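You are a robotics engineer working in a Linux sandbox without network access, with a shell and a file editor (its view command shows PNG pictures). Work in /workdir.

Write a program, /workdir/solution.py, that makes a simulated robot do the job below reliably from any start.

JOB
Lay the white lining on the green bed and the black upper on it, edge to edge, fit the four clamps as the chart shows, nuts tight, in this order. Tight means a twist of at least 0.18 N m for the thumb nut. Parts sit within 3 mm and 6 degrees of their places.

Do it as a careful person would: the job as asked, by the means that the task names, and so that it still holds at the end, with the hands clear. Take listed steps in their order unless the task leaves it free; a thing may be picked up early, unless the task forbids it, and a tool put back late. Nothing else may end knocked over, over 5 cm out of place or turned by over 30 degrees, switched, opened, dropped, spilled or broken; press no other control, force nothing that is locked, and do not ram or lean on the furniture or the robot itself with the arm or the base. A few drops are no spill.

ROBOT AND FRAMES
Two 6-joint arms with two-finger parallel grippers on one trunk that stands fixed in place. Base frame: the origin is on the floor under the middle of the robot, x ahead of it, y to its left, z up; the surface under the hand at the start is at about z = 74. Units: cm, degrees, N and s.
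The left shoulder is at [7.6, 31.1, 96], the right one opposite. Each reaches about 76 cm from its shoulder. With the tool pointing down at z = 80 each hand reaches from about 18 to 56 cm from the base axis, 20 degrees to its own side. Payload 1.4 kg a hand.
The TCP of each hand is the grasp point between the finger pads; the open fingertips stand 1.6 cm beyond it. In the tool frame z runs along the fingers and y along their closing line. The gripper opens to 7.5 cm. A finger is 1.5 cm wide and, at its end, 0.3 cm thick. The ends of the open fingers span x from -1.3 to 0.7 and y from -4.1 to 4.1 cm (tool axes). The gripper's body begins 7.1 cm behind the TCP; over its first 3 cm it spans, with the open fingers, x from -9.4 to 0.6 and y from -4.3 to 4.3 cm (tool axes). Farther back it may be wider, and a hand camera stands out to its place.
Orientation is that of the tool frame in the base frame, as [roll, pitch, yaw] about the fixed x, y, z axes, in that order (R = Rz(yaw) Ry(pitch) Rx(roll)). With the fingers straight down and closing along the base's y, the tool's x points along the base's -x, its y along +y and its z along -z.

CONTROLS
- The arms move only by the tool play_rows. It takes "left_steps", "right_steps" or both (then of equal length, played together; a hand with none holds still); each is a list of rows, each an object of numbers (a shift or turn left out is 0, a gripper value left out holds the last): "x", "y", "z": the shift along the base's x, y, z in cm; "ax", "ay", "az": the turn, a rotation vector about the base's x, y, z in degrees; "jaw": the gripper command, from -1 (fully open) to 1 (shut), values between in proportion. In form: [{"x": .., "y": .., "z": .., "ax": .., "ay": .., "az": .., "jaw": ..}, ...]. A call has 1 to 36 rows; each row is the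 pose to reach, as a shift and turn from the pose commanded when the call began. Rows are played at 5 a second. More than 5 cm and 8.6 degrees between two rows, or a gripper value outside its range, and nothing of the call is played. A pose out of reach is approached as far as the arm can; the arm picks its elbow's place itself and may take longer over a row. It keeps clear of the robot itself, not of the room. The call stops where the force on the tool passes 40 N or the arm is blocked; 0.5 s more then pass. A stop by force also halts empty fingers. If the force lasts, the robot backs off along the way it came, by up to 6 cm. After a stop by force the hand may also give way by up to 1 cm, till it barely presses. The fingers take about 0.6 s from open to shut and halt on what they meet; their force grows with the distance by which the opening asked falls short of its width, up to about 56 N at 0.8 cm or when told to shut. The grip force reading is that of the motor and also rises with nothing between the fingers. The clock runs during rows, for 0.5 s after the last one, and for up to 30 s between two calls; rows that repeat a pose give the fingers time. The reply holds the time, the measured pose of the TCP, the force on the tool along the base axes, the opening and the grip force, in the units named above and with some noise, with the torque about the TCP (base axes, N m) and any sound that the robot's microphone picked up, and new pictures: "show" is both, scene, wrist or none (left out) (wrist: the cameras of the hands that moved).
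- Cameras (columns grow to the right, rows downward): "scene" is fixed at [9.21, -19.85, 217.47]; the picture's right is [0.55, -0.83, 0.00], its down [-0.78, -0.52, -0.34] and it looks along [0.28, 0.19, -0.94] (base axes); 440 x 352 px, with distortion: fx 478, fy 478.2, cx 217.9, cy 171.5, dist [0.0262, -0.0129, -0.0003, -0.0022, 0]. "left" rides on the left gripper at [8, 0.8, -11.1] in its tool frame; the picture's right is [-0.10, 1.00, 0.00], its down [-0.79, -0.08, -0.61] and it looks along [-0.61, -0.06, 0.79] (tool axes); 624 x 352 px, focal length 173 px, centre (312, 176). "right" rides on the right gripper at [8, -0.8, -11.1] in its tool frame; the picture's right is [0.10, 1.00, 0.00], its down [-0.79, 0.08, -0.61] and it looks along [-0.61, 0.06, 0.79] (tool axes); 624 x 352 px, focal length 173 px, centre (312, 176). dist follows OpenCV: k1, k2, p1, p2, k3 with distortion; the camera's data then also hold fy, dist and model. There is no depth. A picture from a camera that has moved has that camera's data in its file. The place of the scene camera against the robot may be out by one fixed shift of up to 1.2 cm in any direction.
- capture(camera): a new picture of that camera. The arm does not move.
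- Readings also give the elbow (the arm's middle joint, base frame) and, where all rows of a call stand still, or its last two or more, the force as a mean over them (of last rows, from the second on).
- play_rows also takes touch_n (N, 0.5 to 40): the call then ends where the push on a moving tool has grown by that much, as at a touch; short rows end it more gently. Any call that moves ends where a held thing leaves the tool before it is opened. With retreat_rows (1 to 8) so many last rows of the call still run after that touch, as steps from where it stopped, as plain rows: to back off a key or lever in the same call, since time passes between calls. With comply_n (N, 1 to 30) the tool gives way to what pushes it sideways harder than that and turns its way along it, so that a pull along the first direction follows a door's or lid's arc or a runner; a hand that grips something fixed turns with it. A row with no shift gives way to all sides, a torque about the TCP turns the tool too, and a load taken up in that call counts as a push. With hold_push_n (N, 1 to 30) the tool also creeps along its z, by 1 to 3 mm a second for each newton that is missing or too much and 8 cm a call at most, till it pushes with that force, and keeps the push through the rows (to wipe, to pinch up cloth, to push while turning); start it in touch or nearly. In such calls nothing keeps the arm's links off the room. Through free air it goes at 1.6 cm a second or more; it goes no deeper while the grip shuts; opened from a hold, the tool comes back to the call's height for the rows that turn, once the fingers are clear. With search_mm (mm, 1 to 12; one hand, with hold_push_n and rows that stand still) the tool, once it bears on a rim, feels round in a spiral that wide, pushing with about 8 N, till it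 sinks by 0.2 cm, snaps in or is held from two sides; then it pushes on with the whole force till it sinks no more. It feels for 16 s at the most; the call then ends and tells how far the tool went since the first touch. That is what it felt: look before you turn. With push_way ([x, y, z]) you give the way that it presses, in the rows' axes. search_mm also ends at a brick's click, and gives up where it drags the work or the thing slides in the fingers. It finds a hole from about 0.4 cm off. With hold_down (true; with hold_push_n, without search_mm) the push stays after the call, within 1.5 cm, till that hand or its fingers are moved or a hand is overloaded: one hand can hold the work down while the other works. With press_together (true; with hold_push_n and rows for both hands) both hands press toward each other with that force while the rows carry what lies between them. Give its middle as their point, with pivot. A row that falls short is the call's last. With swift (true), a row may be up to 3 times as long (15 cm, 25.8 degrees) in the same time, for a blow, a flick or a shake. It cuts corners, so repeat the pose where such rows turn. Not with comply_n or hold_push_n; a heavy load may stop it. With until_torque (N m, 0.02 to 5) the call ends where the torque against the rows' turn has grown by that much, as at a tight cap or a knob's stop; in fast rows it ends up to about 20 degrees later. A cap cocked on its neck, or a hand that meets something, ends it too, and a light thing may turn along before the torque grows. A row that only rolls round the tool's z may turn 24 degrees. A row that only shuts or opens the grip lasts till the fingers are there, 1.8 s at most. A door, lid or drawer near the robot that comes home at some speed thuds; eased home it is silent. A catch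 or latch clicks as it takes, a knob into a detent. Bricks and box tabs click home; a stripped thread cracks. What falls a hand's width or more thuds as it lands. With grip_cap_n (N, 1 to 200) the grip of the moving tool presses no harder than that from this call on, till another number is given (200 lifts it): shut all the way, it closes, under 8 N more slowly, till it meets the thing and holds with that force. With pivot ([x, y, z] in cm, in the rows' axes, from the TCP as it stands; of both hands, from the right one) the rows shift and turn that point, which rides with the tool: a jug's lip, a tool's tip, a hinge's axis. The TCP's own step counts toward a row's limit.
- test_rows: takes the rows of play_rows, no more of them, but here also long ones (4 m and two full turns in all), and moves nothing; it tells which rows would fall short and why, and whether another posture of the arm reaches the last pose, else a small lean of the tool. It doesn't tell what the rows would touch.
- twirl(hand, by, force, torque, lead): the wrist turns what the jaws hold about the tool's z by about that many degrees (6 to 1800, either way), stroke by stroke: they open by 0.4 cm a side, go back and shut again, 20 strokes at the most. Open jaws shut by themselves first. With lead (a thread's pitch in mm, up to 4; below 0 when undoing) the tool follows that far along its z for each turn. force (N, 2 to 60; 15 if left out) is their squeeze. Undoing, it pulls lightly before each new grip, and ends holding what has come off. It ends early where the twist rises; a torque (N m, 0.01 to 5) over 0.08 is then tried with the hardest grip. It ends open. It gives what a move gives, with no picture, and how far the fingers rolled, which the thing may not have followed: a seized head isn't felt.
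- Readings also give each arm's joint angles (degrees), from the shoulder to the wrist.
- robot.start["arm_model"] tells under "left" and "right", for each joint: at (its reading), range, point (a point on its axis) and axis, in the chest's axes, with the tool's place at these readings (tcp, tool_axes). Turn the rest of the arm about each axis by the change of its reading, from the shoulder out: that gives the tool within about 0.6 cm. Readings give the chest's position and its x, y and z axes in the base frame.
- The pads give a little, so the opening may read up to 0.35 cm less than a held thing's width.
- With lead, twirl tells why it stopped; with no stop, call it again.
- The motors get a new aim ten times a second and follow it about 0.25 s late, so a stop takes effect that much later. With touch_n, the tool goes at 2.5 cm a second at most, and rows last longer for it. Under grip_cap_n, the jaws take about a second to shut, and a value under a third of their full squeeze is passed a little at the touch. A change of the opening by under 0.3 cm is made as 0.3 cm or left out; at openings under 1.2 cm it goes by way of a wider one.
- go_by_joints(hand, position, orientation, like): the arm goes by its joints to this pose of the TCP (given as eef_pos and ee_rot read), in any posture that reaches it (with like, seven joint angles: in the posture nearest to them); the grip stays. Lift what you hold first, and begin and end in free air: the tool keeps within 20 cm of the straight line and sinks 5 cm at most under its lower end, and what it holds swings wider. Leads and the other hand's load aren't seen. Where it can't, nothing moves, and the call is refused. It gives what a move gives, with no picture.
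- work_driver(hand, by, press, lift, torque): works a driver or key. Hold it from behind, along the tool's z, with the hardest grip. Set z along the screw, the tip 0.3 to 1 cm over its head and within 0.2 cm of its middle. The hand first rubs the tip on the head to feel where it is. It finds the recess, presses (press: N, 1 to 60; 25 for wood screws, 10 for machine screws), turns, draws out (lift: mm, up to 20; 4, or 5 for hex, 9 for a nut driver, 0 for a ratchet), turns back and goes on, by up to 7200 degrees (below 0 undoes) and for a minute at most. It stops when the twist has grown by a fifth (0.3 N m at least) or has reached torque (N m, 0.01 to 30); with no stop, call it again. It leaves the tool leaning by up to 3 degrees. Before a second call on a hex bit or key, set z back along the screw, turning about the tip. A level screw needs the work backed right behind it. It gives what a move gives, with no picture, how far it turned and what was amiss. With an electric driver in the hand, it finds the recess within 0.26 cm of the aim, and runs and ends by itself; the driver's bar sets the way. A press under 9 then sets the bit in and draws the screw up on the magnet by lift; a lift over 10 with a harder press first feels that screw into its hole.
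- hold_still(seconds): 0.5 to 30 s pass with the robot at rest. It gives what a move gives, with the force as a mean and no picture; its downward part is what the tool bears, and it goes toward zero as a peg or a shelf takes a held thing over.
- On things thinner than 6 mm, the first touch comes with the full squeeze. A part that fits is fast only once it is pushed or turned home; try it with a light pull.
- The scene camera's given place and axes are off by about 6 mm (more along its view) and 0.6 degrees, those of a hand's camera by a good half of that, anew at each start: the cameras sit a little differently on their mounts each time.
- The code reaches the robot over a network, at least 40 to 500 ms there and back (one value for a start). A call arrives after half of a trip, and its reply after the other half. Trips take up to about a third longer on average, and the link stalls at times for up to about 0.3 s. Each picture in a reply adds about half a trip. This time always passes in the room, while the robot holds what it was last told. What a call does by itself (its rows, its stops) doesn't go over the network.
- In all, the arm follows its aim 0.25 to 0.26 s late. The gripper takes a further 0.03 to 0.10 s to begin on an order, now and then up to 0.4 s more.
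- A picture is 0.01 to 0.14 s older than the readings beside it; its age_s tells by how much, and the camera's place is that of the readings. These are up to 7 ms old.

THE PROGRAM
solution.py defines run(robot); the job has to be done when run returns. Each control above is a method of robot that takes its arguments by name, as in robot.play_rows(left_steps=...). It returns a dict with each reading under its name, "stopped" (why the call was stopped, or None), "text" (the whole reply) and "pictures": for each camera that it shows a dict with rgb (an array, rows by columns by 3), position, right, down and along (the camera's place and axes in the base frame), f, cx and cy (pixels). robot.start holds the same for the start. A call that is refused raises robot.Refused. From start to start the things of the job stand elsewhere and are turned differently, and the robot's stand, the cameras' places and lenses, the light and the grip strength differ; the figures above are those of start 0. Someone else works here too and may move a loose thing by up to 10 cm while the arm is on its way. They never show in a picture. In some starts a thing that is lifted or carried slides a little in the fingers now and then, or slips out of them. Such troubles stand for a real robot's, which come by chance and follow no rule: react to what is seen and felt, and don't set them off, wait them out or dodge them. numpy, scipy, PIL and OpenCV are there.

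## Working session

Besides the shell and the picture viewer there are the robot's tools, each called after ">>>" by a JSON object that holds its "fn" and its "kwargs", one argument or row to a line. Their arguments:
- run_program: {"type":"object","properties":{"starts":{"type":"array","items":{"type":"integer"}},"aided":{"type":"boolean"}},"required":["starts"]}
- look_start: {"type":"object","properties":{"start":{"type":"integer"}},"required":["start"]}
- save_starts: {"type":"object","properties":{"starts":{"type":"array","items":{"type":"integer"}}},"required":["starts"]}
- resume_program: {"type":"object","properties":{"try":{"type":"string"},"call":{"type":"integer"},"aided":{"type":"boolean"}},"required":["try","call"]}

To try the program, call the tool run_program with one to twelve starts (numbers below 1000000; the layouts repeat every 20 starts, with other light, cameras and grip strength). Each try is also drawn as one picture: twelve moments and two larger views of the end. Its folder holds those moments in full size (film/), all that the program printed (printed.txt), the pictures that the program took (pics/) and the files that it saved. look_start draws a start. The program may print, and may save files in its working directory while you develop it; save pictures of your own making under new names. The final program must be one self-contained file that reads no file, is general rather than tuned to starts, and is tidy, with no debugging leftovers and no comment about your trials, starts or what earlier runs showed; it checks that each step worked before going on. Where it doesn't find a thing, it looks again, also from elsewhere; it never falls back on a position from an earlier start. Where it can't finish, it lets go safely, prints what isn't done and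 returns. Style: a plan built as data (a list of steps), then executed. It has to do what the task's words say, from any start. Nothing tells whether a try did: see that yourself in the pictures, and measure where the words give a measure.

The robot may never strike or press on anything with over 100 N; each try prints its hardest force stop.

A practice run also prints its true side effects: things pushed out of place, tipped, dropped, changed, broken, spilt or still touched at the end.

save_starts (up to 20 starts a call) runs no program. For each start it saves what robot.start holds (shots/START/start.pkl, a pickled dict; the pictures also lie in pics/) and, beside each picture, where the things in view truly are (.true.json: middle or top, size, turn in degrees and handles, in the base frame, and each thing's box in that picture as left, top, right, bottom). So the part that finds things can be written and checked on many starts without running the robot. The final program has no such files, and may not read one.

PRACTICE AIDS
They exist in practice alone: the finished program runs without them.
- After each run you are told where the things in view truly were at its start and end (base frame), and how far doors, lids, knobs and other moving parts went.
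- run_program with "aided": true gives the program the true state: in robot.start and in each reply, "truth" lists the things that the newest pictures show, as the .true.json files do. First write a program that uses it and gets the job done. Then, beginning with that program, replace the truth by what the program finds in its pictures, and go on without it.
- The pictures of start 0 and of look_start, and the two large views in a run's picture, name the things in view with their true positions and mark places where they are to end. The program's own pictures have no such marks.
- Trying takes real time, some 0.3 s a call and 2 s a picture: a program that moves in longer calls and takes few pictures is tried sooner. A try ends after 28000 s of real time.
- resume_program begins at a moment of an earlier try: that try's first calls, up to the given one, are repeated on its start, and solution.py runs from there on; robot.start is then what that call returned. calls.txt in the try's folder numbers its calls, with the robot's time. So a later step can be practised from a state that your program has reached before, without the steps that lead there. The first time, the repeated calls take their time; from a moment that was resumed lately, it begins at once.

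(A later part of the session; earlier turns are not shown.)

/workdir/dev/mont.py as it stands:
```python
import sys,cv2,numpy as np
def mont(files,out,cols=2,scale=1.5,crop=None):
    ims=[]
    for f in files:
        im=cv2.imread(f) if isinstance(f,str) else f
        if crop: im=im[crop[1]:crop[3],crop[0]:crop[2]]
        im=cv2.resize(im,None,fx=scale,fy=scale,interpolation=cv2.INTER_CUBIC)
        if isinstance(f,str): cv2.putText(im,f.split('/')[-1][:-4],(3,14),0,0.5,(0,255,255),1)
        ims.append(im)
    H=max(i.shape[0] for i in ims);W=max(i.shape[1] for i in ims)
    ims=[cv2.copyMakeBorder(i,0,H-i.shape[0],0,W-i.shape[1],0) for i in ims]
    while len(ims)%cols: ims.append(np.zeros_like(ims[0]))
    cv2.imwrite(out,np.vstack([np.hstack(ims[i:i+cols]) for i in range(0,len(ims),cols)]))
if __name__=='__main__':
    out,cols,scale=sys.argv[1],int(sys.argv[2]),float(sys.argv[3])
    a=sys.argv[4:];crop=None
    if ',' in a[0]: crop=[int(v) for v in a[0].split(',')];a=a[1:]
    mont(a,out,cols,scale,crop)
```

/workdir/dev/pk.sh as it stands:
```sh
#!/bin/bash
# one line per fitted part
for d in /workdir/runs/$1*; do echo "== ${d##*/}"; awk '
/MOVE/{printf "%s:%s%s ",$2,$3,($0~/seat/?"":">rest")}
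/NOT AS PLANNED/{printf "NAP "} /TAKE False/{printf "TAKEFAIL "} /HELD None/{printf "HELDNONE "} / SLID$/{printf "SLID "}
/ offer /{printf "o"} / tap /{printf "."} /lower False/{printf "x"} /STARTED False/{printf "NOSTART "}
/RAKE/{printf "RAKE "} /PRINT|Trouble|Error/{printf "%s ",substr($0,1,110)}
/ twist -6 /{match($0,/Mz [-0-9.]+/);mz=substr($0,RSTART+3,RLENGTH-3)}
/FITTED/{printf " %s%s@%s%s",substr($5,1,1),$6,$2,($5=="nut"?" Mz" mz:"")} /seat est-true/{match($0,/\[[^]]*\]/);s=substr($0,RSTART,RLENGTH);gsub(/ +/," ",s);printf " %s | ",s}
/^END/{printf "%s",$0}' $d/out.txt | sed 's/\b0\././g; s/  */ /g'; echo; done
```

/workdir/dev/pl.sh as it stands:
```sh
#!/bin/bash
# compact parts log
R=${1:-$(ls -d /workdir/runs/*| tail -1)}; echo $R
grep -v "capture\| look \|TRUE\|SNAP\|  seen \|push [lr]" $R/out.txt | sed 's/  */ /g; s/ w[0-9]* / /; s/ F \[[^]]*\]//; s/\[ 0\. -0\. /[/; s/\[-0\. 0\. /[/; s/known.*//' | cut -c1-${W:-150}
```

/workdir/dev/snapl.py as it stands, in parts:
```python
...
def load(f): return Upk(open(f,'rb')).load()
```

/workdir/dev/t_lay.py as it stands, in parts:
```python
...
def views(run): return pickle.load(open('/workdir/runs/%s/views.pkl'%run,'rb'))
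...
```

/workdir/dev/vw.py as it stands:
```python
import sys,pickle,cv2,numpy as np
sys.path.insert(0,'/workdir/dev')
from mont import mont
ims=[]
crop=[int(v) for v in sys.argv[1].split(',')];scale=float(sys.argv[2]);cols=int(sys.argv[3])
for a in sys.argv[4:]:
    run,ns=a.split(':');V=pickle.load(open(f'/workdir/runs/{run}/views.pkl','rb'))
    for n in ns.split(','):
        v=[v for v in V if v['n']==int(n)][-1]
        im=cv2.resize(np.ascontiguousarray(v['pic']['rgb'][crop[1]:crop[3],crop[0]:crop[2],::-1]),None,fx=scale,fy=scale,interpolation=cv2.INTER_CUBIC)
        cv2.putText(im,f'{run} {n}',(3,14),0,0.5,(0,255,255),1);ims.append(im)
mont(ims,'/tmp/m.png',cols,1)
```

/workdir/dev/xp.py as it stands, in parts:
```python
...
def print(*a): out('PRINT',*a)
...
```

>>> {"fn": "run_program", "kwargs": {
  "starts": [120,122,123,125,129,132,133,134,137,139],
  "aided": true
}}

```text
start 120: the program ran to its end; ended at 1143 s after 531 calls; force stops 0; side effects: none; picture: runs/074_start120/film.png
truly, at the start (base frame, cm): junior lining middle [40.2, 31.0, 74.1], its own corners [[48.5, 20.1, 74.1], [48.5, 41.9, 74.1], [30.4, 35.8, 74.1], [30.4, 26.2, 74.1]], 100% lying open; junior upper middle [40.2, -32.0, 74.2], its own corners [[48.5, -42.9, 74.2], [48.5, -21.1, 74.2], [30.4, -27.2, 74.2], [30.4, -36.8, 74.2]], 100% lying open; finger clamp middle [55.5, 37.9, 74.8], turned -83.0 degrees; finger clamp middle [68.3, 33.4, 74.8], turned -142.0 degrees; finger clamp middle [62.4, 7.2, 74.8], turned 144.0 degrees; finger clamp middle [54.7, 21.6, 74.8], turned -54.0 degrees; thumb nut middle [55.5, -23.7, 74.7], turned -59.0 degrees; thumb nut middle [59.7, -44.7, 74.7], turned -146.0 degrees; thumb nut middle [64.9, -9.4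, 74.7], turned -104.0 degrees; thumb nut middle [52.1, -35.3, 74.7], turned 144.0 degrees
truly, at the end (base frame, cm): junior lining middle [43.7, -0.4, 75.2], its own corners [[51.7, -11.4, 75.2], [52.2, 10.3, 75.2], [34.2, 4.3, 75.2], [33.9, -4.9, 75.2]], 100% lying open; junior upper middle [43.9, -0.4, 75.5], its own corners [[51.8, -11.6, 75.5], [52.4, 10.3, 75.5], [34.2, 4.6, 75.4], [34.0, -4.7, 75.5]], 100% lying open; finger clamp middle [45.7, 11.1, 75.6], turned 101.0 degrees; finger clamp middle [33.8, -8.6, 75.6], turned -128.0 degrees; finger clamp middle [33.9, 7.7, 75.6], turned 128.0 degrees; finger clamp middle [45.7, -12.0, 75.6], turned -100.0 degrees; thumb nut middle [45.8, 10.9, 77.1], turned 137.0 degrees; thumb nut middle [33.9, 7.5, 77.1], turned 81.0 degrees; thumb nut middle [33.9, -8.5, 77.1], turned -23.0 degrees; thumb nut middle [45.8, -11.9, 77.1], turned -180.0 degrees; left insole middle [39.4, -53.6, 75.2], turned -90.0 degrees; left midsole middle [39.4, -63.4, 74.7], turned -90.0 degrees; side pad middle [54.5, -53.5, 74.4], turned -90.0 degrees; ball pad middle [54.5, -59.0, 74.4], turned -90.0 degrees; left outsole middle [39.4, -73.9, 74.5], turned -90.0 degrees; heel cushion middle [54.5, -65.0, 74.4], turned -90.0 degrees

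start 122: the program ran to its end; ended at 1569 s after 526 calls; force stops 0; side effects: none; picture: runs/074_start122/film.png
truly, at the start (base frame, cm): junior lining middle [40.2, 21.0, 74.1], its own corners [[48.5, 10.1, 74.1], [48.5, 31.9, 74.1], [30.4, 25.8, 74.1], [30.4, 16.2, 74.1]], 100% lying open; junior upper middle [40.2, -42.0, 74.2], its own corners [[48.5, -52.9, 74.2], [48.5, -31.1, 74.2], [30.4, -37.2, 74.2], [30.4, -46.8, 74.2]], 100% lying open; finger clamp middle [59.7, -0.6, 74.8], turned -104.0 degrees; finger clamp middle [53.9, 18.8, 74.8], turned 162.0 degrees; finger clamp middle [74.8, 23.6, 74.8], turned 68.0 degrees; finger clamp middle [58.4, 11.9, 74.8], turned 11.0 degrees; thumb nut middle [69.1, -46.5, 74.7], turned 69.0 degrees; thumb nut middle [55.6, -29.5, 74.7], turned -82.0 degrees; thumb nut middle [54.4, -52.5, 74.7], turned 59.0 degrees; thumb nut middle [59.7, -22.3, 74.7], turned -123.0 degrees
truly, at the end (base frame, cm): junior lining middle [43.6, -10.5, 75.2], its own corners [[51.8, -21.2, 75.2], [51.9, 0.3, 75.2], [34.0, -6.0, 75.2], [33.8, -15.2, 75.2]], 100% lying open; junior upper middle [43.8, -10.6, 75.5], its own corners [[52.0, -21.6, 75.5], [52.0, 0.4, 75.7], [34.3, -5.8, 75.4], [34.0, -15.1, 75.5]], 100% lying open; finger clamp middle [45.7, -22.0, 75.6], turned -102.0 degrees; finger clamp middle [45.8, 1.0, 75.6], turned 100.0 degrees; finger clamp middle [33.8, -18.6, 75.6], turned -128.0 degrees; finger clamp middle [33.9, -2.4, 75.6], turned 127.0 degrees; thumb nut middle [33.9, -18.5, 77.1], turned 175.0 degrees; thumb nut middle [45.8, 0.9, 77.1], turned 74.0 degrees; thumb nut middle [33.9, -2.5, 77.1], turned -39.0 degrees; thumb nut middle [45.8, -21.9, 77.1], turned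 81.0 degrees; left insole middle [39.3, -63.7, 75.2], turned -90.0 degrees; left midsole middle [39.3, -73.5, 74.7], turned -90.0 degrees; side pad middle [54.5, -63.5, 74.4], turned -90.0 degrees; ball pad middle [54.5, -69.0, 74.4], turned -90.0 degrees

start 123: the program ran to its end; ended at 1405 s after 564 calls; force stops 0; side effects: none; picture: runs/074_start123/film.png
truly, at the start (base frame, cm): junior lining middle [40.2, 31.0, 74.1], its own corners [[48.5, 20.1, 74.1], [48.5, 41.9, 74.1], [30.4, 35.8, 74.1], [30.4, 26.2, 74.1]], 100% lying open; junior upper middle [40.2, -32.0, 74.2], its own corners [[48.5, -42.9, 74.2], [48.5, -21.1, 74.2], [30.4, -27.2, 74.2], [30.4, -36.8, 74.2]], 100% lying open; finger clamp middle [58.0, 8.2, 74.8], turned 61.0 degrees; finger clamp middle [52.8, 32.3, 74.8], turned 101.0 degrees; finger clamp middle [76.4, 34.3, 74.8], turned -61.0 degrees; finger clamp middle [62.8, 34.7, 74.8], turned -92.0 degrees; thumb nut middle [38.6, -46.8, 74.7], turned -60.0 degrees; thumb nut middle [58.1, -18.2, 74.7], turned -63.0 degrees; thumb nut middle [59.8, -31.9, 74.7], turned -108.0 degrees; thumb nut middle [54.5, -37.0, 74.7], turned 166.0 degrees
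truly, at the end (base frame, cm): junior lining middle [43.5, -0.4, 75.2], its own corners [[51.7, -11.3, 75.2], [51.7, 10.5, 75.2], [33.8, 4.1, 75.2], [33.8, -5.2, 75.2]], 100% lying open; junior upper middle [43.7, -0.5, 75.5], its own corners [[51.9, -11.5, 75.5], [51.9, 10.6, 75.5], [34.0, 4.1, 75.4], [34.0, -5.1, 75.5]], 100% lying open; finger clamp middle [45.7, -12.0, 75.6], turned -100.0 degrees; finger clamp middle [45.7, 11.0, 75.6], turned 100.0 degrees; finger clamp middle [33.9, -8.5, 75.6], turned -128.0 degrees; finger clamp middle [33.8, 7.6, 75.6], turned 127.0 degrees; thumb nut middle [33.9, -8.5, 77.1], turned 61.0 degrees; thumb nut middle [45.8, 10.9, 77.1], turned 133.0 degrees; thumb nut middle [45.8, -11.9, 77.1], turned -109.0 degrees; thumb nut middle [33.9, 7.5, 77.1], turned 36.0 degrees; left insole middle [39.3, -53.7, 75.2], turned -90.0 degrees; left midsole middle [39.3, -63.5, 74.7], turned -90.0 degrees; side pad middle [54.5, -53.5, 74.4], turned -90.0 degrees; ball pad middle [54.5, -59.0, 74.4], turned -90.0 degrees; left outsole middle [39.3, -74.0, 74.5], turned -90.0 degrees; heel cushion middle [54.5, -65.0, 74.4], turned -90.0 degrees

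start 125: the program ran to its end; ended at 223 s after 73 calls; force stops 0; side effects: none; picture: runs/074_start125/film.png
truly, at the start (base frame, cm): junior lining middle [30.2, 31.0, 74.1], its own corners [[38.5, 20.1, 74.1], [38.5, 41.9, 74.1], [20.4, 35.8, 74.1], [20.4, 26.2, 74.1]], 100% lying open; junior upper middle [30.2, -32.0, 74.2], its own corners [[38.5, -42.9, 74.2], [38.5, -21.1, 74.2], [20.4, -27.2, 74.2], [20.4, -36.8, 74.2]], 100% lying open; finger clamp middle [47.4, 28.2, 74.8], turned -158.0 degrees; finger clamp middle [60.1, 33.9, 74.8], turned -39.0 degrees; finger clamp middle [50.2, 11.6, 74.8], turned 162.0 degrees; finger clamp middle [51.6, 35.3, 74.8], turned -139.0 degrees; thumb nut middle [46.7, -6.4, 74.7], turned 44.0 degrees; thumb nut middle [50.3, -41.6, 74.7], turned -121.0 degrees; thumb nut middle [48.7, -30.0, 74.7], turned -43.0 degrees; thumb nut middle [50.4, -24.3, 74.7], turned 163.0 degrees; left insole middle [29.4, -53.7, 75.2], turned -90.0 degrees; left midsole middle [29.4, -63.5, 74.7], turned -90.0 degrees; side pad middle [44.5, -53.5, 74.4], turned -90.0 degrees; ball pad middle [44.5, -59.0, 74.4], turned -90.0 degrees; heel cushion middle [44.5, -65.0, 74.4], turned -90.0 degrees; shank middle [50.7, -59.0, 75.2], turned 0.0 degrees
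truly, at the end (base frame, cm): junior lining middle [31.3, 27.0, 74.7], its own corners [[31.8, 17.0, 74.1], [43.7, 26.0, 74.1], [28.2, 37.0, 74.1], [21.7, 30.4, 74.1]], 97% lying open; junior upper middle [30.2, -32.0, 74.2], its own corners [[38.5, -42.9, 74.2], [38.5, -21.1, 74.2], [20.4, -27.2, 74.2], [20.4, -36.8, 74.2]], 100% lying open; finger clamp middle [47.4, 28.2, 74.8], turned -158.0 degrees; finger clamp middle [60.1, 33.9, 74.8], turned -39.0 degrees; finger clamp middle [50.2, 11.6, 74.8], turned 162.0 degrees; finger clamp middle [51.6, 35.3, 74.8], turned -139.0 degrees; thumb nut middle [46.7, -6.4, 74.7], turned 44.0 degrees; thumb nut middle [50.3, -41.6, 74.7], turned -121.0 degrees; thumb nut middle [48.7, -30.0, 74.7], turned -43.0 degrees; thumb nut middle [50.4, -24.3, 74.7], turned 163.0 degrees; side pad middle [44.5, -53.5, 74.4], turned -90.0 degrees; left insole middle [29.4, -53.7, 75.2], turned -90.0 degrees; ball pad middle [44.5, -59.0, 74.4], turned -90.0 degrees; shank middle [50.7, -59.0, 75.2], turned 0.0 degrees; shank rest middle [50.7, -59.0, 74.5], turned -90.0 degrees; chart middle [66.7, -1.2, 87.3], turned -86.0 degrees

start 129: the program ran to its end; ended at 1054 s after 454 calls; force stops 1, the hardest at 40 N; side effects: none; picture: runs/074_start129/film.png
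truly, at the start (base frame, cm): junior lining middle [35.2, 31.0, 74.1], its own corners [[43.5, 20.1, 74.1], [43.5, 41.9, 74.1], [25.4, 35.8, 74.1], [25.4, 26.2, 74.1]], 100% lying open; junior upper middle [35.2, -32.0, 74.2], its own corners [[43.5, -42.9, 74.2], [43.5, -21.1, 74.2], [25.4, -27.2, 74.2], [25.4, -36.8, 74.2]], 100% lying open; finger clamp middle [73.6, 35.1, 74.8], turned -17.0 degrees; finger clamp middle [52.3, 24.3, 74.8], turned 68.0 degrees; finger clamp middle [62.3, 30.8, 74.8], turned -13.0 degrees; finger clamp middle [55.2, -0.3, 74.8], turned 108.0 degrees; thumb nut middle [46.5, -19.7, 74.7], turned -112.0 degrees; thumb nut middle [54.7, -12.5, 74.7], turned -142.0 degrees; thumb nut middle [63.7, -32.8, 74.7], turned 15.0 degrees; thumb nut middle [55.8, -18.6, 74.7], turned 140.0 degrees; left insole middle [34.4, -53.6, 75.2], turned -90.0 degrees; left midsole middle [34.4, -63.4, 74.7], turned -90.0 degrees; side pad middle [49.5, -53.5, 74.4], turned -90.0 degrees; ball pad middle [49.5, -59.0, 74.4], turned -90.0 degrees; heel cushion middle [49.5, -65.0, 74.4], turned -90.0 degrees; left outsole middle [34.4, -73.9, 74.5], turned -90.0 degrees
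truly, at the end (base frame, cm): junior lining middle [38.5, -0.4, 75.2], its own corners [[46.7, -11.2, 75.2], [46.6, 10.6, 75.2], [28.8, 3.9, 75.2], [28.8, -5.1, 75.2]], 100% lying open; junior upper middle [38.9, -0.4, 75.5], its own corners [[47.2, -11.3, 75.4], [47.1, 10.5, 75.6], [29.1, 4.3, 75.5], [29.1, -5.1, 75.5]], 100% lying open; finger clamp middle [28.9, -8.5, 75.6], turned -128.0 degrees; finger clamp middle [40.7, 11.1, 75.6], turned 100.0 degrees; finger clamp middle [40.8, -11.9, 75.6], turned -102.0 degrees; finger clamp middle [28.9, 7.6, 75.6], turned 127.0 degrees; thumb nut middle [40.8, 10.9, 77.1], turned 36.0 degrees; thumb nut middle [40.8, -11.9, 77.1], turned 48.0 degrees; thumb nut middle [28.9, -8.5, 77.1], turned -167.0 degrees; thumb nut middle [28.9, 7.5, 77.1], turned 13.0 degrees; left insole middle [34.4, -53.6, 75.2], turned -90.0 degrees; left midsole middle [34.4, -63.4, 74.7], turned -90.0 degrees; side pad middle [49.5, -53.5, 74.4], turned -90.0 degrees; ball pad middle [49.5, -59.0, 74.4], turned -90.0 degrees; left outsole middle [34.4, -73.9, 74.5], turned -90.0 degrees; heel cushion middle [49.5, -65.0, 74.4], turned -90.0 degrees

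start 132: the program ran to its end; ended at 1200 s after 522 calls; force stops 0; side effects: none; picture: runs/074_start132/film.png
truly, at the start (base frame, cm): junior lining middle [30.2, 26.0, 74.1], its own corners [[38.5, 15.1, 74.1], [38.5, 36.9, 74.1], [20.4, 30.8, 74.1], [20.4, 21.2, 74.1]], 100% lying open; junior upper middle [30.2, -37.0, 74.2], its own corners [[38.5, -47.9, 74.2], [38.5, -26.1, 74.2], [20.4, -32.2, 74.2], [20.4, -41.8, 74.2]], 100% lying open; finger clamp middle [58.2, 22.9, 74.8], turned 99.0 degrees; finger clamp middle [48.1, 22.4, 74.8], turned -51.0 degrees; finger clamp middle [51.4, -2.0, 74.8], turned 18.0 degrees; finger clamp middle [51.1, 13.8, 74.8], turned 107.0 degrees; thumb nut middle [57.6, -35.2, 74.7], turned 177.0 degrees; thumb nut middle [63.3, -37.7, 74.7], turned -78.0 degrees; thumb nut middle [48.7, -14.8, 74.7], turned -149.0 degrees; thumb nut middle [49.4, -27.3, 74.7], turned -122.0 degrees; chart middle [67.3, -6.6, 87.3], turned -92.0 degrees
truly, at the end (base frame, cm): junior lining middle [33.6, -5.6, 75.2], its own corners [[42.0, -16.3, 75.2], [41.7, 5.5, 75.2], [24.0, -1.1, 75.2], [24.0, -10.3, 75.2]], 100% lying open; junior upper middle [33.7, -5.5, 75.5], its own corners [[42.0, -16.5, 75.5], [42.0, 5.4, 75.5], [24.0, -0.8, 75.4], [24.0, -10.1, 75.5]], 100% lying open; finger clamp middle [23.8, -13.6, 75.6], turned -127.0 degrees; finger clamp middle [35.8, -17.0, 75.6], turned -103.0 degrees; finger clamp middle [35.7, 5.9, 75.6], turned 101.0 degrees; finger clamp middle [23.8, 2.6, 75.6], turned 128.0 degrees; thumb nut middle [23.9, 2.5, 77.1], turned -5.0 degrees; thumb nut middle [23.9, -13.5, 77.1], turned -128.0 degrees; thumb nut middle [35.8, 5.9, 77.1], turned -19.0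 degrees; thumb nut middle [35.8, -16.9, 77.1], turned -67.0 degrees; left insole middle [29.3, -58.7, 75.2], turned -90.0 degrees; side pad middle [44.5, -58.5, 74.4], turned -90.0 degrees; left midsole middle [29.3, -68.5, 74.7], turned -90.0 degrees; ball pad middle [44.5, -64.0, 74.4], turned -90.0 degrees; shank middle [50.7, -64.0, 75.2], turned 0.0 degrees; shank rest middle [50.7, -64.0, 74.5], turned -90.0 degrees

start 133: the program ran to its end; ended at 1281 s after 493 calls; force stops 0; side effects: none; picture: runs/074_start133/film.png
truly, at the start (base frame, cm): junior lining middle [35.2, 31.0, 74.1], its own corners [[43.5, 20.1, 74.1], [43.5, 41.9, 74.1], [25.4, 35.8, 74.1], [25.4, 26.2, 74.1]], 100% lying open; junior upper middle [35.2, -32.0, 74.2], its own corners [[43.5, -42.9, 74.2], [43.5, -21.1, 74.2], [25.4, -27.2, 74.2], [25.4, -36.8, 74.2]], 100% lying open; finger clamp middle [61.6, 16.7, 74.8], turned -113.0 degrees; finger clamp middle [51.9, 17.1, 74.8], turned -1.0 degrees; finger clamp middle [49.8, 39.9, 74.8], turned -165.0 degrees; finger clamp middle [68.2, 36.2, 74.8], turned -119.0 degrees; thumb nut middle [54.5, -29.5, 74.7], turned -25.0 degrees; thumb nut middle [54.3, -3.7, 74.7], turned 148.0 degrees; thumb nut middle [55.3, -11.3, 74.7], turned 120.0 degrees; thumb nut middle [45.9, -21.2, 74.7], turned -119.0 degrees; chart middle [71.9, -9.6, 87.3], turned -92.0 degrees
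truly, at the end (base frame, cm): junior lining middle [38.7, -0.4, 75.2], its own corners [[47.1, -11.0, 75.2], [46.8, 10.7, 75.2], [29.1, 3.8, 75.2], [29.2, -5.4, 75.2]], 100% lying open; junior upper middle [38.7, -0.4, 75.5], its own corners [[46.9, -11.4, 75.5], [46.9, 10.6, 75.5], [28.9, 4.3, 75.4], [29.0, -5.0, 75.5]], 100% lying open; finger clamp middle [28.9, 7.6, 75.6], turned 127.0 degrees; finger clamp middle [40.8, -12.0, 75.6], turned -101.0 degrees; finger clamp middle [40.7, 11.0, 75.6], turned 101.0 degrees; finger clamp middle [28.8, -8.5, 75.6], turned -128.0 degrees; thumb nut middle [40.8, -11.9, 77.1], turned -22.0 degrees; thumb nut middle [28.9, -8.5, 77.1], turned -118.0 degrees; thumb nut middle [28.9, 7.5, 77.1], turned -8.0 degrees; thumb nut middle [40.8, 10.9, 77.1], turned 109.0 degrees; left insole middle [34.4, -53.6, 75.2], turned -90.0 degrees; left midsole middle [34.4, -63.4, 74.7], turned -90.0 degrees; side pad middle [49.5, -53.5, 74.4], turned -90.0 degrees; ball pad middle [49.5, -59.0, 74.4], turned -90.0 degrees; heel cushion middle [49.5, -65.0, 74.4], turned -90.0 degrees; left outsole middle [34.4, -73.9, 74.5], turned -90.0 degrees

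start 134: the program ran to its end; ended at 1075 s after 470 calls; force stops 0; side effects: none; picture: runs/074_start134/film.png
truly, at the start (base frame, cm): junior lining middle [30.2, 31.0, 74.1], its own corners [[38.5, 20.1, 74.1], [38.5, 41.9, 74.1], [20.4, 35.8, 74.1], [20.4, 26.2, 74.1]], 100% lying open; junior upper middle [30.2, -32.0, 74.2], its own corners [[38.5, -42.9, 74.2], [38.5, -21.1, 74.2], [20.4, -27.2, 74.2], [20.4, -36.8, 74.2]], 100% lying open; finger clamp middle [53.9, 24.4, 74.8], turned 5.0 degrees; finger clamp middle [63.4, 24.7, 74.8], turned 124.0 degrees; finger clamp middle [47.5, -5.0, 74.8], turned -3.0 degrees; finger clamp middle [43.9, 25.9, 74.8], turned 118.0 degrees; thumb nut middle [43.0, -45.1, 74.7], turned 62.0 degrees; thumb nut middle [64.4, -31.8, 74.7], turned -97.0 degrees; thumb nut middle [49.1, -33.7, 74.7], turned -24.0 degrees; thumb nut middle [42.2, -22.1, 74.7], turned -128.0 degrees; left insole middle [29.3, -53.7, 75.2], turned -90.0 degrees; insole rest middle [29.3, -53.7, 74.5], turned -90.0 degrees; chart middle [64.8, -2.9, 87.3], turned -82.0 degrees; side pad middle [44.5, -53.5, 74.4], turned -90.0 degrees
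truly, at the end (base frame, cm): junior lining middle [33.7, -0.4, 75.2], its own corners [[41.7, -11.5, 75.2], [42.1, 10.4, 75.2], [24.1, 4.2, 75.2], [24.0, -5.0, 75.3]], 100% lying open; junior upper middle [33.9, -0.5, 75.5], its own corners [[41.8, -11.6, 75.4], [42.4, 10.2, 75.5], [24.3, 4.3, 75.4], [24.0, -4.9, 75.6]], 100% lying open; finger clamp middle [35.8, -12.0, 75.6], turned -102.0 degrees; finger clamp middle [23.8, -8.6, 75.6], turned -128.0 degrees; finger clamp middle [23.9, 7.6, 75.6], turned 127.0 degrees; finger clamp middle [35.7, 11.0, 75.6], turned 101.0 degrees; thumb nut middle [23.9, 7.5, 77.1], turned 149.0 degrees; thumb nut middle [23.9, -8.5, 77.1], turned -7.0 degrees; thumb nut middle [35.8, -11.9, 77.1], turned 39.0 degrees; thumb nut middle [35.8, 10.9, 77.1], turned -11.0 degrees; left insole middle [29.3, -53.7, 75.2], turned -90.0 degrees; insole rest middle [29.3, -53.7, 74.5], turned -90.0 degrees; left midsole middle [29.3, -63.5, 74.7], turned -90.0 degrees; side pad middle [44.5, -53.5, 74.4], turned -90.0 degrees; ball pad middle [44.5, -59.0, 74.4], turned -90.0 degrees; heel cushion middle [44.5, -65.0, 74.4], turned -90.0 degrees

start 137: the program ran to its end; ended at 1286 s after 503 calls; force stops 1, the hardest at 40 N; side effects: none; picture: runs/074_start137/film.png
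truly, at the start (base frame, cm): junior lining middle [35.2, 31.0, 74.1], its own corners [[43.5, 20.1, 74.1], [43.5, 41.9, 74.1], [25.4, 35.8, 74.1], [25.4, 26.2, 74.1]], 100% lying open; junior upper middle [35.2, -32.0, 74.2], its own corners [[43.5, -42.9, 74.2], [43.5, -21.1, 74.2], [25.4, -27.2, 74.2], [25.4, -36.8, 74.2]], 100% lying open; finger clamp middle [50.0, 40.6, 74.8], turned -50.0 degrees; finger clamp middle [59.7, 29.0, 74.8], turned -117.0 degrees; finger clamp middle [49.3, 31.7, 74.8], turned -29.0 degrees; finger clamp middle [52.2, 16.3, 74.8], turned -42.0 degrees; thumb nut middle [64.4, -30.1, 74.7], turned 100.0 degrees; thumb nut middle [47.3, -29.7, 74.7], turned -73.0 degrees; thumb nut middle [52.5, -7.3, 74.7], turned -39.0 degrees; thumb nut middle [49.7, -21.0, 74.7], turned -24.0 degrees; chart middle [69.6, 0.6, 87.3], turned -81.0 degrees
truly, at the end (base frame, cm): junior lining middle [38.5, -0.5, 75.2], its own corners [[46.6, -11.4, 75.2], [47.0, 10.2, 75.2], [28.9, 4.3, 75.2], [28.6, -5.1, 75.2]], 100% lying open; junior upper middle [39.0, -0.6, 75.5], its own corners [[47.6, -10.5, 75.5], [47.4, 9.6, 75.5], [29.3, 4.0, 75.5], [29.4, -5.1, 75.5]], 100% lying open; finger clamp middle [28.8, 7.6, 75.6], turned 127.0 degrees; finger clamp middle [40.7, 11.0, 75.6], turned 101.0 degrees; finger clamp middle [40.8, -11.9, 75.6], turned -102.0 degrees; finger clamp middle [28.9, -8.6, 75.6], turned -128.0 degrees; thumb nut middle [28.9, -8.5, 77.1], turned 23.0 degrees; thumb nut middle [28.9, 7.5, 77.1], turned 73.0 degrees; thumb nut middle [40.8, 10.9, 77.1], turned 170.0 degrees; thumb nut middle [40.8, -11.9, 77.1], turned 90.0 degrees; left insole middle [34.3, -53.7, 75.2], turned -90.0 degrees; left midsole middle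 [34.3, -63.5, 74.7], turned -90.0 degrees; side pad middle [49.5, -53.5, 74.4], turned -90.0 degrees; ball pad middle [49.5, -59.0, 74.4], turned -90.0 degrees; left outsole middle [34.3, -74.0, 74.5], turned -90.0 degrees; heel cushion middle [49.5, -65.0, 74.4], turned -90.0 degrees

start 139: the program ran to its end; ended at 622 s after 271 calls; force stops 0; side effects: pallet clamp1 is still touched; picture: runs/074_start139/film.png
truly, at the start (base frame, cm): junior lining middle [30.2, 36.0, 74.1], its own corners [[38.5, 25.1, 74.1], [38.5, 46.9, 74.1], [20.4, 40.8, 74.1], [20.4, 31.2, 74.1]], 100% lying open; junior upper middle [30.2, -27.0, 74.2], its own corners [[38.5, -37.9, 74.2], [38.5, -16.1, 74.2], [20.4, -22.2, 74.2], [20.4, -31.8, 74.2]], 100% lying open; finger clamp middle [43.6, 27.4, 74.8], turned -140.0 degrees; finger clamp middle [66.9, 32.6, 74.8], turned 85.0 degrees; finger clamp middle [53.2, 32.0, 74.8], turned 73.0 degrees; finger clamp middle [49.8, 16.8, 74.8], turned -128.0 degrees; thumb nut middle [53.4, -37.0, 74.7], turned -170.0 degrees; thumb nut middle [50.0, -4.0, 74.7], turned -149.0 degrees; thumb nut middle [43.2, -23.2, 74.7], turned 151.0 degrees; thumb nut middle [49.3, -18.6, 74.7], turned -90.0 degrees; left insole middle [29.4, -48.7, 75.2], turned -90.0 degrees; left midsole middle [29.4, -58.5, 74.7], turned -90.0 degrees; side pad middle [44.5, -48.5, 74.4], turned -90.0 degrees; ball pad middle [44.5, -54.0, 74.4], turned -90.0 degrees; heel cushion middle [44.5, -60.0, 74.4], turned -90.0 degrees; left outsole middle [29.4, -69.0, 74.5], turned -90.0 degrees
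truly, at the end (base frame, cm): junior lining middle [33.6, 4.6, 75.2], its own corners [[41.8, -6.1, 75.2], [42.1, 15.3, 75.2], [24.0, 9.2, 75.2], [23.8, 0.0, 75.2]], 100% lying open; junior upper middle [33.8, 4.6, 75.5], its own corners [[41.8, -6.4, 75.4], [41.9, 15.8, 75.5], [24.3, 9.4, 75.4], [24.0, 0.2, 75.6]], 100% lying open; finger clamp middle [23.8, 12.6, 75.6], turned 128.0 degrees; finger clamp middle [58.2, 31.7, 78.6], turned 92.0 degrees; finger clamp middle [35.7, -6.9, 75.6], turned -101.0 degrees; finger clamp middle [35.7, 16.1, 75.6], turned 101.0 degrees; thumb nut middle [53.4, -37.0, 74.7], turned -170.0 degrees; thumb nut middle [50.0, -4.0, 74.7], turned -149.0 degrees; thumb nut middle [43.2, -23.2, 74.7], turned 151.0 degrees; thumb nut middle [49.3, -18.6, 74.7], turned -90.0 degrees; left insole middle [29.4, -48.7, 75.2], turned -90.0 degrees; insole rest middle [29.3, -48.7, 74.5], turned -90.0 degrees; left midsole middle [29.4, -58.5, 74.7], turned -90.0 degrees; side pad middle [44.5, -48.5, 74.4], turned -90.0 degrees; ball pad middle [44.5, -54.0, 74.4], turned -90.0 degrees; heel cushion middle [44.5, -60.0, 74.4], turned -90.0 degrees
```

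```bash
cd /workdir; dev/pk.sh 074 | cut -c1-700
```

```text
== 074_start120
l:y-0p8 o... c2@t396 [ .08 -.18 -.03] | l:y180p15>rest r:y-0p30 o....... c3@t464 [ .09 .12 -.03] | l:y-0p30 SLID l:y-0p8 o. c0@t518 [-.01 -.1 -.03] | l:y-0p37s-15>rest r:y-0p8 o. c1@t576 [ .09 .04 -.03] | r:y-0p22>rest l:y-0p8 o.. n2@t713 Mz0.52 [-. -.08 -.03] | r:y-0p0 o... n3@t834 Mz0.53 [ . .12 -.03] | r:y-0p15 NAP TAKEFAIL r:y-0p30>rest l:y-0p0 o... n0@t978 Mz0.62 [ .05 .02 -.03] | r:y-0p30>rest NAP TAKEFAIL r:y-0p37>rest r:y-0p0 SLID NOSTART r:y-0p8 o. n1@t1137 Mz0.52 [ .05 .02 -.03] | END 531 t1142 w2015
== 074_start122
l:y-0p22 o....... c2@t558 [-.02 -.08 -.03] | r:y-0p37>rest NAP TAKEFAIL r:y-0p37s-15>rest r:y180p0 o. c3@t629 [ .08 .12 -.03] | l:y180p30>rest NAP TAKEFAIL l:y180p37>rest l:y-0p8 o. c0@t710 [-.01 -. -.03] | RAKE l:y180p37s-30>rest NAP TAKEFAIL RAKE r:y-0p8 NAP TAKEFAIL l:y180p44s-30>rest r:y-0p15 o.... c1@t851 [ .09 .04 -.03] | r:y-0p15 o..o.o....o.... n2@t1069 Mz0.63 [ . -.08 -.03] | r:y-0p0 o.... n3@t1241 Mz0.55 [-. .12 -.03] | r:y-0p0 o. n0@t1397 Mz0.35 [ .05 .02 -.03] | r:y-0p44>rest r:y-0p0 o. n1@t1562 Mz0.53 [ .05 .02 -.03] | END 526 t1569 w2760
== 074_start123
l:y-0p8 o.. c2@t543 [ .08 -.08 -.03] | r:y180p44>rest r:y-0p8 o... c3@t620 [ .08 .12 -.03] | l:y-90p22>rest l:y-0p8 o.... c0@t688 [ .09 . -.03] | RAKE l:y180p44s15>rest l:y180p8 o. c1@t771 [-.01 -.06 -.03] | r:y-0p22>rest l:y-0p8 o... n2@t937 Mz0.55 [ . -.08 -.03] | r:y-0p0 o.. n3@t1079 Mz0.49 [-. .12 -.03] | r:y-0p8 o.. n0@t1226 Mz0.49 [ .05 .02 -.03] | r:y-0p0 SLID NOSTART r:y-0p8 o. n1@t1399 Mz0.38 [ .05 .02 -.03] | END 564 t1404 w2511
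== 074_start125
 raise Trouble("the %s doesn't keep its place" % self.cloth.name) <run_path>.Trouble: the lining doesn't keep its place END 73 t223 w330
== 074_start129
l:y-0p8 NAP TAKEFAIL l:y-0p15 o. c2@t326 [ .09 -.18 -.03] | l:y180p30 o. c3@t356 [-.02 .02 -.03] | l:y-0p30 o....... c0@t398 [-.01 -. -.03] | RAKE RAKE l:y180p30 o. c1@t449 [-.01 -.06 -.03] | r:y-0p15>rest l:y-0p0 o. n2@t614 Mz0.49 [ . -.08 -.03] | r:y-0p0 o.. n3@t744 Mz0.54 [-. .12 -.03] | r:y-0p8 o... n0@t878 Mz0.53 [ .05 .02 -.03] | r:y-0p30>rest r:y-0p0 SLID NOSTART r:y-0p8 o. n1@t1048 Mz0.51 [ .05 .02 -.03] | END 454 t1054 w1833
== 074_start132
r:y180p15 o. c2@t456 [ .08 .01 -.03] | l:y180p22 o. c3@t487 [-.02 .12 -.03] | l:y-0p0 NAP TAKEFAIL l:y-0p0 o. c0@t534 [ .09 -.01 -.03] | l:y180p-10>rest r:y-0p8 o..... c1@t604 [ .09 .03 -.03] | r:y-0p15 o.o.... n2@t750 Mz0.67 [-. -.08 -.03] | r:y-0p0 o. n3@t869 Mz0.51 [ .01 .12 -.03] | r:y-0p0 o.. n0@t1025 Mz0.51 [ .05 .02 -.03] | r:y-0p30>rest r:y-0p0 o... n1@t1196 Mz0.49 [ .05 .02 -.03] | END 522 t1200 w2177
== 074_start133
l:y-0p8 o.... c2@t424 [ .08 -.08 -.03] | l:y180p22 o... c3@t463 [-.02 .12 -.03] | l:y-90p22>rest l:y-0p8 o. c0@t519 [-.01 . -.03] | l:y-0p44s-15>rest l:y180p0 o. c1@t588 [ .09 -.06 -.03] | r:y-0p15>rest l:y-0p0 SLID NOSTART l:y-0p8 o. n2@t800 Mz0.52 [-. -.08 -.03] | r:y-0p0 o. n3@t937 Mz0.49 [ . .12 -.03] | r:y-0p0 SLID NOSTART r:y-0p8 o..... n0@t1120 Mz0.6 [ .05 .02 -.03] | r:y-0p15 o.....o. n1@t1274 Mz0.49 [ .05 .02 -.03] | END 493 t1281 w2237
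== 074_start134
l:y-0p8 o.. c2@t391 [ .09 -.08 -.03] | l:y180p15 o. c3@t419 [-.03 .12 -.03] | l:y180p22>rest l:y-0p0 o. c0@t473 [-.01 -. -.03] | l:y-0p44>rest r:y-0p8 o. c1@t533 [ .09 .05 -.03] | r:y-0p15 o. n2@t652 Mz0.52 [ .01 -.08 -.03] | r:y-0p0 o. n3@t766 Mz0.57 [-.01 .12 -.03] | r:y-0p0 o. n0@t897 Mz0.54 [ .05 .02 -.03] | r:y-0p30>rest PRINT Trying another way, as the right arm can't reach [ 28. -24. 79.]. r:y-0p0 SLID NOSTART r:y-0p8 o.. n1@t1071 Mz0.52 [ .05 .02 -.03] | END 470 t1075 w1983
== 074_start137
l:y-0p8 NAP TAKEFAIL l:y-0p22 o... c2@t566 [ .08 -.08 -.03] | l:y180p22 o... c3@t597 [-.02 .02 -.03] | l:y-0p0 o. c0@t638 [ .09 . -.03] | l:y180p15 o.. c1@t669 [-.01 .04 -.03] | r:y-0p15>rest l:y-0p0 o..... n2@t835 Mz0.54 [ . -.08 -.03] | r:y-0p0 o. n3@t958 Mz0.49 [-. .12 -.03] | r:y-0p8 o..... n0@t1087 Mz0.51 [ .05 .02 -.03] | r:y-0p30>rest NAP TAKEFAIL r:y-0p22>rest NAP TAKEFAIL r:y-0p-10>rest NAP TAKEFAIL r:y-0p-20>rest r:y-0p8 o.... n1@t1279 Mz0.56 [ .05 .02 -.03] | END 503 t1286 w2383
== 074_start139
l:y-0p15 o........o..... c2@t499 [ .08 -.18 -.03] | l:y180p8 o........ c3@t554 [ .08 .02 -.03] | l:y-0p8 o. c0@t586 [ .09 -. -.03] | RAKE RAKE l:y-0p8 PRINT Trying another way, as the left arm finds no free way to [23. -4. 81.]. raise Trouble("the %s arm finds no free way to %s" % (arm.side, goal[:3, 3].round())) <run_path>.Trouble: the left arm finds no free way to [ 25. -16. 79.] END 271 t622 w1254
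```

```bash
cd /workdir && cat dev/ck.sh | head -20; dev/ck.sh 074_start125 | cut -c1-600; W=170 dev/pl.sh runs/074_start125 | tail -42 | head -32; echo; W=170 dev/pl.sh runs/074_start139 | tail -32 | head -20
```

```text
#!/bin/bash
for d in /workdir/runs/$1*; do echo "== ${d##*/}"; grep "^K \|PRINT\|Trouble\|Error" $d/out.txt | sed 's/^K //' | tr '\n' ' ' | sed 's/\\n/\n/g; s/\b0\././g; s/-\.0\b/0/g; s/\([[ ,]\)\.0\b/\10/g; s/  */ /g'; echo; done
== 074_start125
l-pinchl x-5.8 p6 g0.18 Tnone BACK raise Trouble("the %s doesn't keep its place" % self.cloth.name) <run_path>.Trouble: the lining doesn't keep its place 
runs/074_start125
DONE 1 t2 find the pallet
DONE 2 t5 find the chart
DONE 9 t28 calibrate the left arm
DONE 16 t54 calibrate the right arm
K l-pinchl x-5.8 p6 g0.18 
K Tnone
K BACK
Traceback (most recent call last):
 File "solution.py", line 2482, in run
 try: experiment(G['bench'],st)
 ~~~~~~~~~~^^^^^^^^^^^^^^^
 File "solution.py", line 2582, in experiment
 action(b,*arguments);out('DONE',stamp(),name)
 ~~~~~~^^^^^^^^^^^^^^
 File "solution.py", line 2371, in lay
 Layer(bench, cloth).run()
 ~~~~~~~~~~~~~~~~~~~~~~~^^
 File "solution.py", line 2521, in g
 r=f(self,*a,**kw);after(self,r,*a,**kw);return r
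 File "solution.py", line 1797, in run
 self.lay()
 ~~~~~~~~^^
 File "solution.py", line 1705, in lay
 frame = self.approach()
 File "solution.py", line 1584, in approach
 raise Trouble("the %s doesn't keep its place" % self.cloth.name)
<run_path>.Trouble: the lining doesn't keep its place

END 73 t223 w330

 ~~~~~~~~~~^^^^^^^^^^^^^^^
 File "solution.py", line 2582, in experiment
 action(b,*arguments);out('DONE',stamp(),name)
 ~~~~~~^^^^^^^^^^^^^^
 File "solution.py", line 2375, in fit_on_stud
 fitter(bench, index).run()
 ~~~~~~~~~~~~~~~~~~~~~~~~^^
 File "solution.py", line 2521, in g
 r=f(self,*a,**kw);after(self,r,*a,**kw);return r
 File "solution.py", line 2230, in run
 self.bring()
 ~~~~~~~~~~^^
 File "solution.py", line 2223, in bring
 self.recover(trouble)
 ~~~~~~~~~~~~^^^^^^^^^
 File "solution.py", line 2193, in recover
 self.set_down(self.planner.best_rest(self.arm, self.grasp))
 ~~~~~~~~~~~~~^^^^^^^^^^^^^^^^^^^^^^^^^^^^^^^^^^^^^^^^^^^^^^
 File "solution.py", line 2103, in set_down
 self.bench.travel(self.arm, shifted(tool, HOVER * UP))
```

```bash
cd /workdir && W=170 dev/pl.sh runs/074_start139 | grep -B14 "^Traceback" | head -16; grep -v "^K\|DONE" runs/074_start125/out.txt | sed 's/  */ /g; s/ w[0-9]* / /; s/ F \[.*gap/ gap/; s/| cam moved.*//' | sed -n '17,44p' | cut -c1-140; python3 -c "
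import pickle
print([v['n'] for v in pickle.load(open('runs/074_start125/views.pkl','rb'))])"
```

```text
259 t586 raking None
259 t586 RAKE False [44.86 -8.85] true [([66.9, 32.6, 74.8], 85.0)]
259 t586 raking lean 32 roll 30 beyond 2.2
260 t593 raking lean 32 roll 30 beyond 2.2
265 t606 RAKE True [34.35 28. ] true [([58.1, 31.7, 74.8], 92.0)]
265 t606 PLAN clamp 1 
 MOVE l y-0p8 [25.65 27.08] -> seat cost 5.4
 found est-true [ 0.08 -0.03 -0.01] yaw 0.1 true at [25.4 27.08 74. ] tilt 0
270 t620 HELD [-0. 0.03 -0. ] [0.3] gap 2.11 z 74.00
 held est-true [0.14 0.02 0. ] yaw 0.6 true at [25.1 27.08 74. ] tilt 1
271 t622 TAKE True 2.11
PRINT Trying another way, as the left arm finds no free way to [23. -4. 81.].
urred:

Traceback (most recent call last):
SNAP 16 t54 {'step': 3}
17 t57 look l [-2.97 19.18 96.11] yaw 2.6 tilt [ 0.04 -0.25] gap 7.49 0.1 
19 t64 look l [-7.15 31.33 81.72] yaw -90.0 tilt [-0.36 0.08] gap 4.0 0.1 
21 t67 push l [-9.1 31.37 75.6 ] yaw -95.8 tilt [-0.03 -0.04] gap 4.0 0.1 {'hold': 7, 'hold_push_n': 6} aim below 0.53
22 t72 push l [-8.94 31.56 75.59] yaw -95.8 tilt [0.41 0.91] gap': 0, 'grip_cap_n': 20} aim below 0.53
27 t82 look l [-5.31 31.47 82.1 ] yaw -89.4 tilt [24.49 0.65] gap 0.18 22.0 
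34 t98 look l [-2.91 19.71 95.97] yaw 2.5 tilt [-0.01 0.59] gap 7.46 0.0 
34 t98 look r [ -1.46 -18.3 96.06] yaw 2.9 tilt [ 0.2 -0.18] gap 7.49 0.1 
35 t101 look l [ 2.89 19.85 100.06] yaw -27.6 tilt [ 8.67 -4.01] gap 7.46 0.0 
35 t101 look r [ 4.57 -18.09 99.97] yaw 32.7 tilt [8.3 5.15] gap 7.49 0.1 
36 t103 look l [-5.51 24.71 99.79] yaw -47.6 tilt [ 9.53 -10.6 ] gap 7.46 0.1 
36 t103 look r [ -3.15 -23.5 100.08] yaw 52.5 tilt [ 8.98 11.96] gap 7.49 0.1 
37 t109 look l [ 4.49 30.75 99.94] yaw 32.4 tilt [12.1 7.59] gap 7.46 0.0 
39 t114 look l [-5.55 31.09 81.84] yaw 35.3 tilt [-0.38 -0.15] gap 4.16 0.0 
40 t117 look l [-2.91 19.63 96.02] yaw 2.4 tilt [ 0.15 -0.22] gap 7.46 0.0 
40 t117 look r [ -1.48 -18.33 95.94] yaw 3.0 tilt [-0.28 0.12] gap 7.49 0.0 
41 t120 look l [ 2.84 19.89 99.94] yaw -27.6 tilt [ 8.58 -4.36] gap 7.46 0.0 
41 t120 look r [ 4.64 -18.08 99.95] yaw 32.5 tilt [8.61 5.13] gap 7.49 0.0 
42 t122 look l [ -5.48 24.5 100.1 ] yaw -47.4 tilt [ 9.9 -10.58] gap 7.46 0.0 
42 t122 look r [ -3.42 -23.44 100.15] yaw 52.5 tilt [ 9.02 11.78] gap 7.49 0.2 
43 t128 look l [ 4.18 30.68 99.96] yaw 32.4 tilt [12.44 7.81] gap 7.46 0.1 
45 t133 look l [-5.44 31.2 81.52] yaw 37.3 tilt [-0.32 0.23] gap 4.76 0.1 
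46 t136 look l [-3.06 19.58 96.09] yaw 2.5 tilt [ 0.25 -0.2 ] gap 7.46 0.0 
46 t136 look r [ -1.7 -18.4 95.82] yaw 2.7 tilt [-0.51 0.22] gap 7.49 0.1 
47 t138 look l [ 3.02 19.88 100.04] yaw -27.6 tilt [ 8.88 -4.42] gap 7.46 0.0 
47 t138 look r [ 4.62 -18.21 99.87] yaw 32.4 tilt [8.21 5.18] gap 7.49 0.0 
48 t140 look l [ -5.38 24.76 100.01] yaw -47.2 tilt [ 9.88 -10.9 ] gap 7.46 0.1 
48 t140 look r [ -3.24 -23.42 100.1 ] yaw 52.6 tilt [ 8.74 11.88] gap 7.49 0.0 
[1, 1, 2, 2, 4, 5, 6, 7, 8, 9, 11, 12, 13, 14, 15, 16, 17, 19, 27, 34, 34, 35, 35, 36, 36, 37, 39, 40, 40, 41, 41, 42, 42, 43, 45, 46, 46, 47, 47, 48, 48, 49, 51, 52, 52, 53, 53, 54, 54, 55, 57, 58, 58, 59, 59, 60, 60, 61, 63, 64, 64, 65, 65, 66, 66, 67, 69, 70, 70, 71, 71, 72, 72, 73]
```

```bash
cd /workdir && python3 dev/vw.py 0,0,624,352 0.9 2 074_start125:19,27,37,39; sed -n 20,34p runs/074_start125/calls2.txt | tr '\n' ';'; python3 - <<'E'
import pickle
for v in pickle.load(open('/workdir/runs/074_start125/views.pkl','rb')):
    if v['n'] in (19,27,37): print(v['n'],[(t['centre'],t['own_corners'],t['top_z']) for t in v['truth'] if 'lining' in t['name']])
E
```

```text
20 65.2 play_rows L 4.00 0 R 7.49 0;21 67.4 play_rows L 4.00 0 R 7.49 0;22 71.6 play_rows L 0.21 23 R 7.49 0;23 73.2 play_rows L 0.21 23 R 7.49 0;24 75.4 play_rows L 0.18 22 R 7.49 0;25 76.8 play_rows L 0.18 22 R 7.49 0;26 78.0 play_rows L 0.18 22 R 7.49 0;27 81.8 play_rows L 0.18 22 R 7.49 0;28 84.8 play_rows L 0.18 22 R 7.49 0;29 86.2 play_rows L 0.18 22 R 7.49 0;30 90.2 play_rows L 0.18 22 R 7.49 0;31 92.5 play_rows L 4.97 0 R 7.49 0;32 93.5 play_rows L 4.97 0 R 7.49 0;33 94.9 play_rows L 4.97 0 R 7.49 0;34 98.5 play_rows L 7.46 0 R 7.49 0;19 [([30.2, 31.0, 74.1], [[38.5, 20.1, 74.1], [38.5, 41.9, 74.1], [20.4, 35.8, 74.1], [20.4, 26.2, 74.1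]], 74.2)]
27 [([32.3, 26.7, 77.1], [[32.9, 17.0, 74.1], [43.2, 25.9, 74.1], [30.1, 36.3, 80.1], [26.0, 29.5, 77.4]], 81.3)]
37 [([31.3, 27.0, 74.7], [[31.8, 17.0, 74.1], [43.7, 26.0, 74.1], [28.2, 37.0, 74.1], [21.7, 30.4, 74.1]], 76.4)]
```

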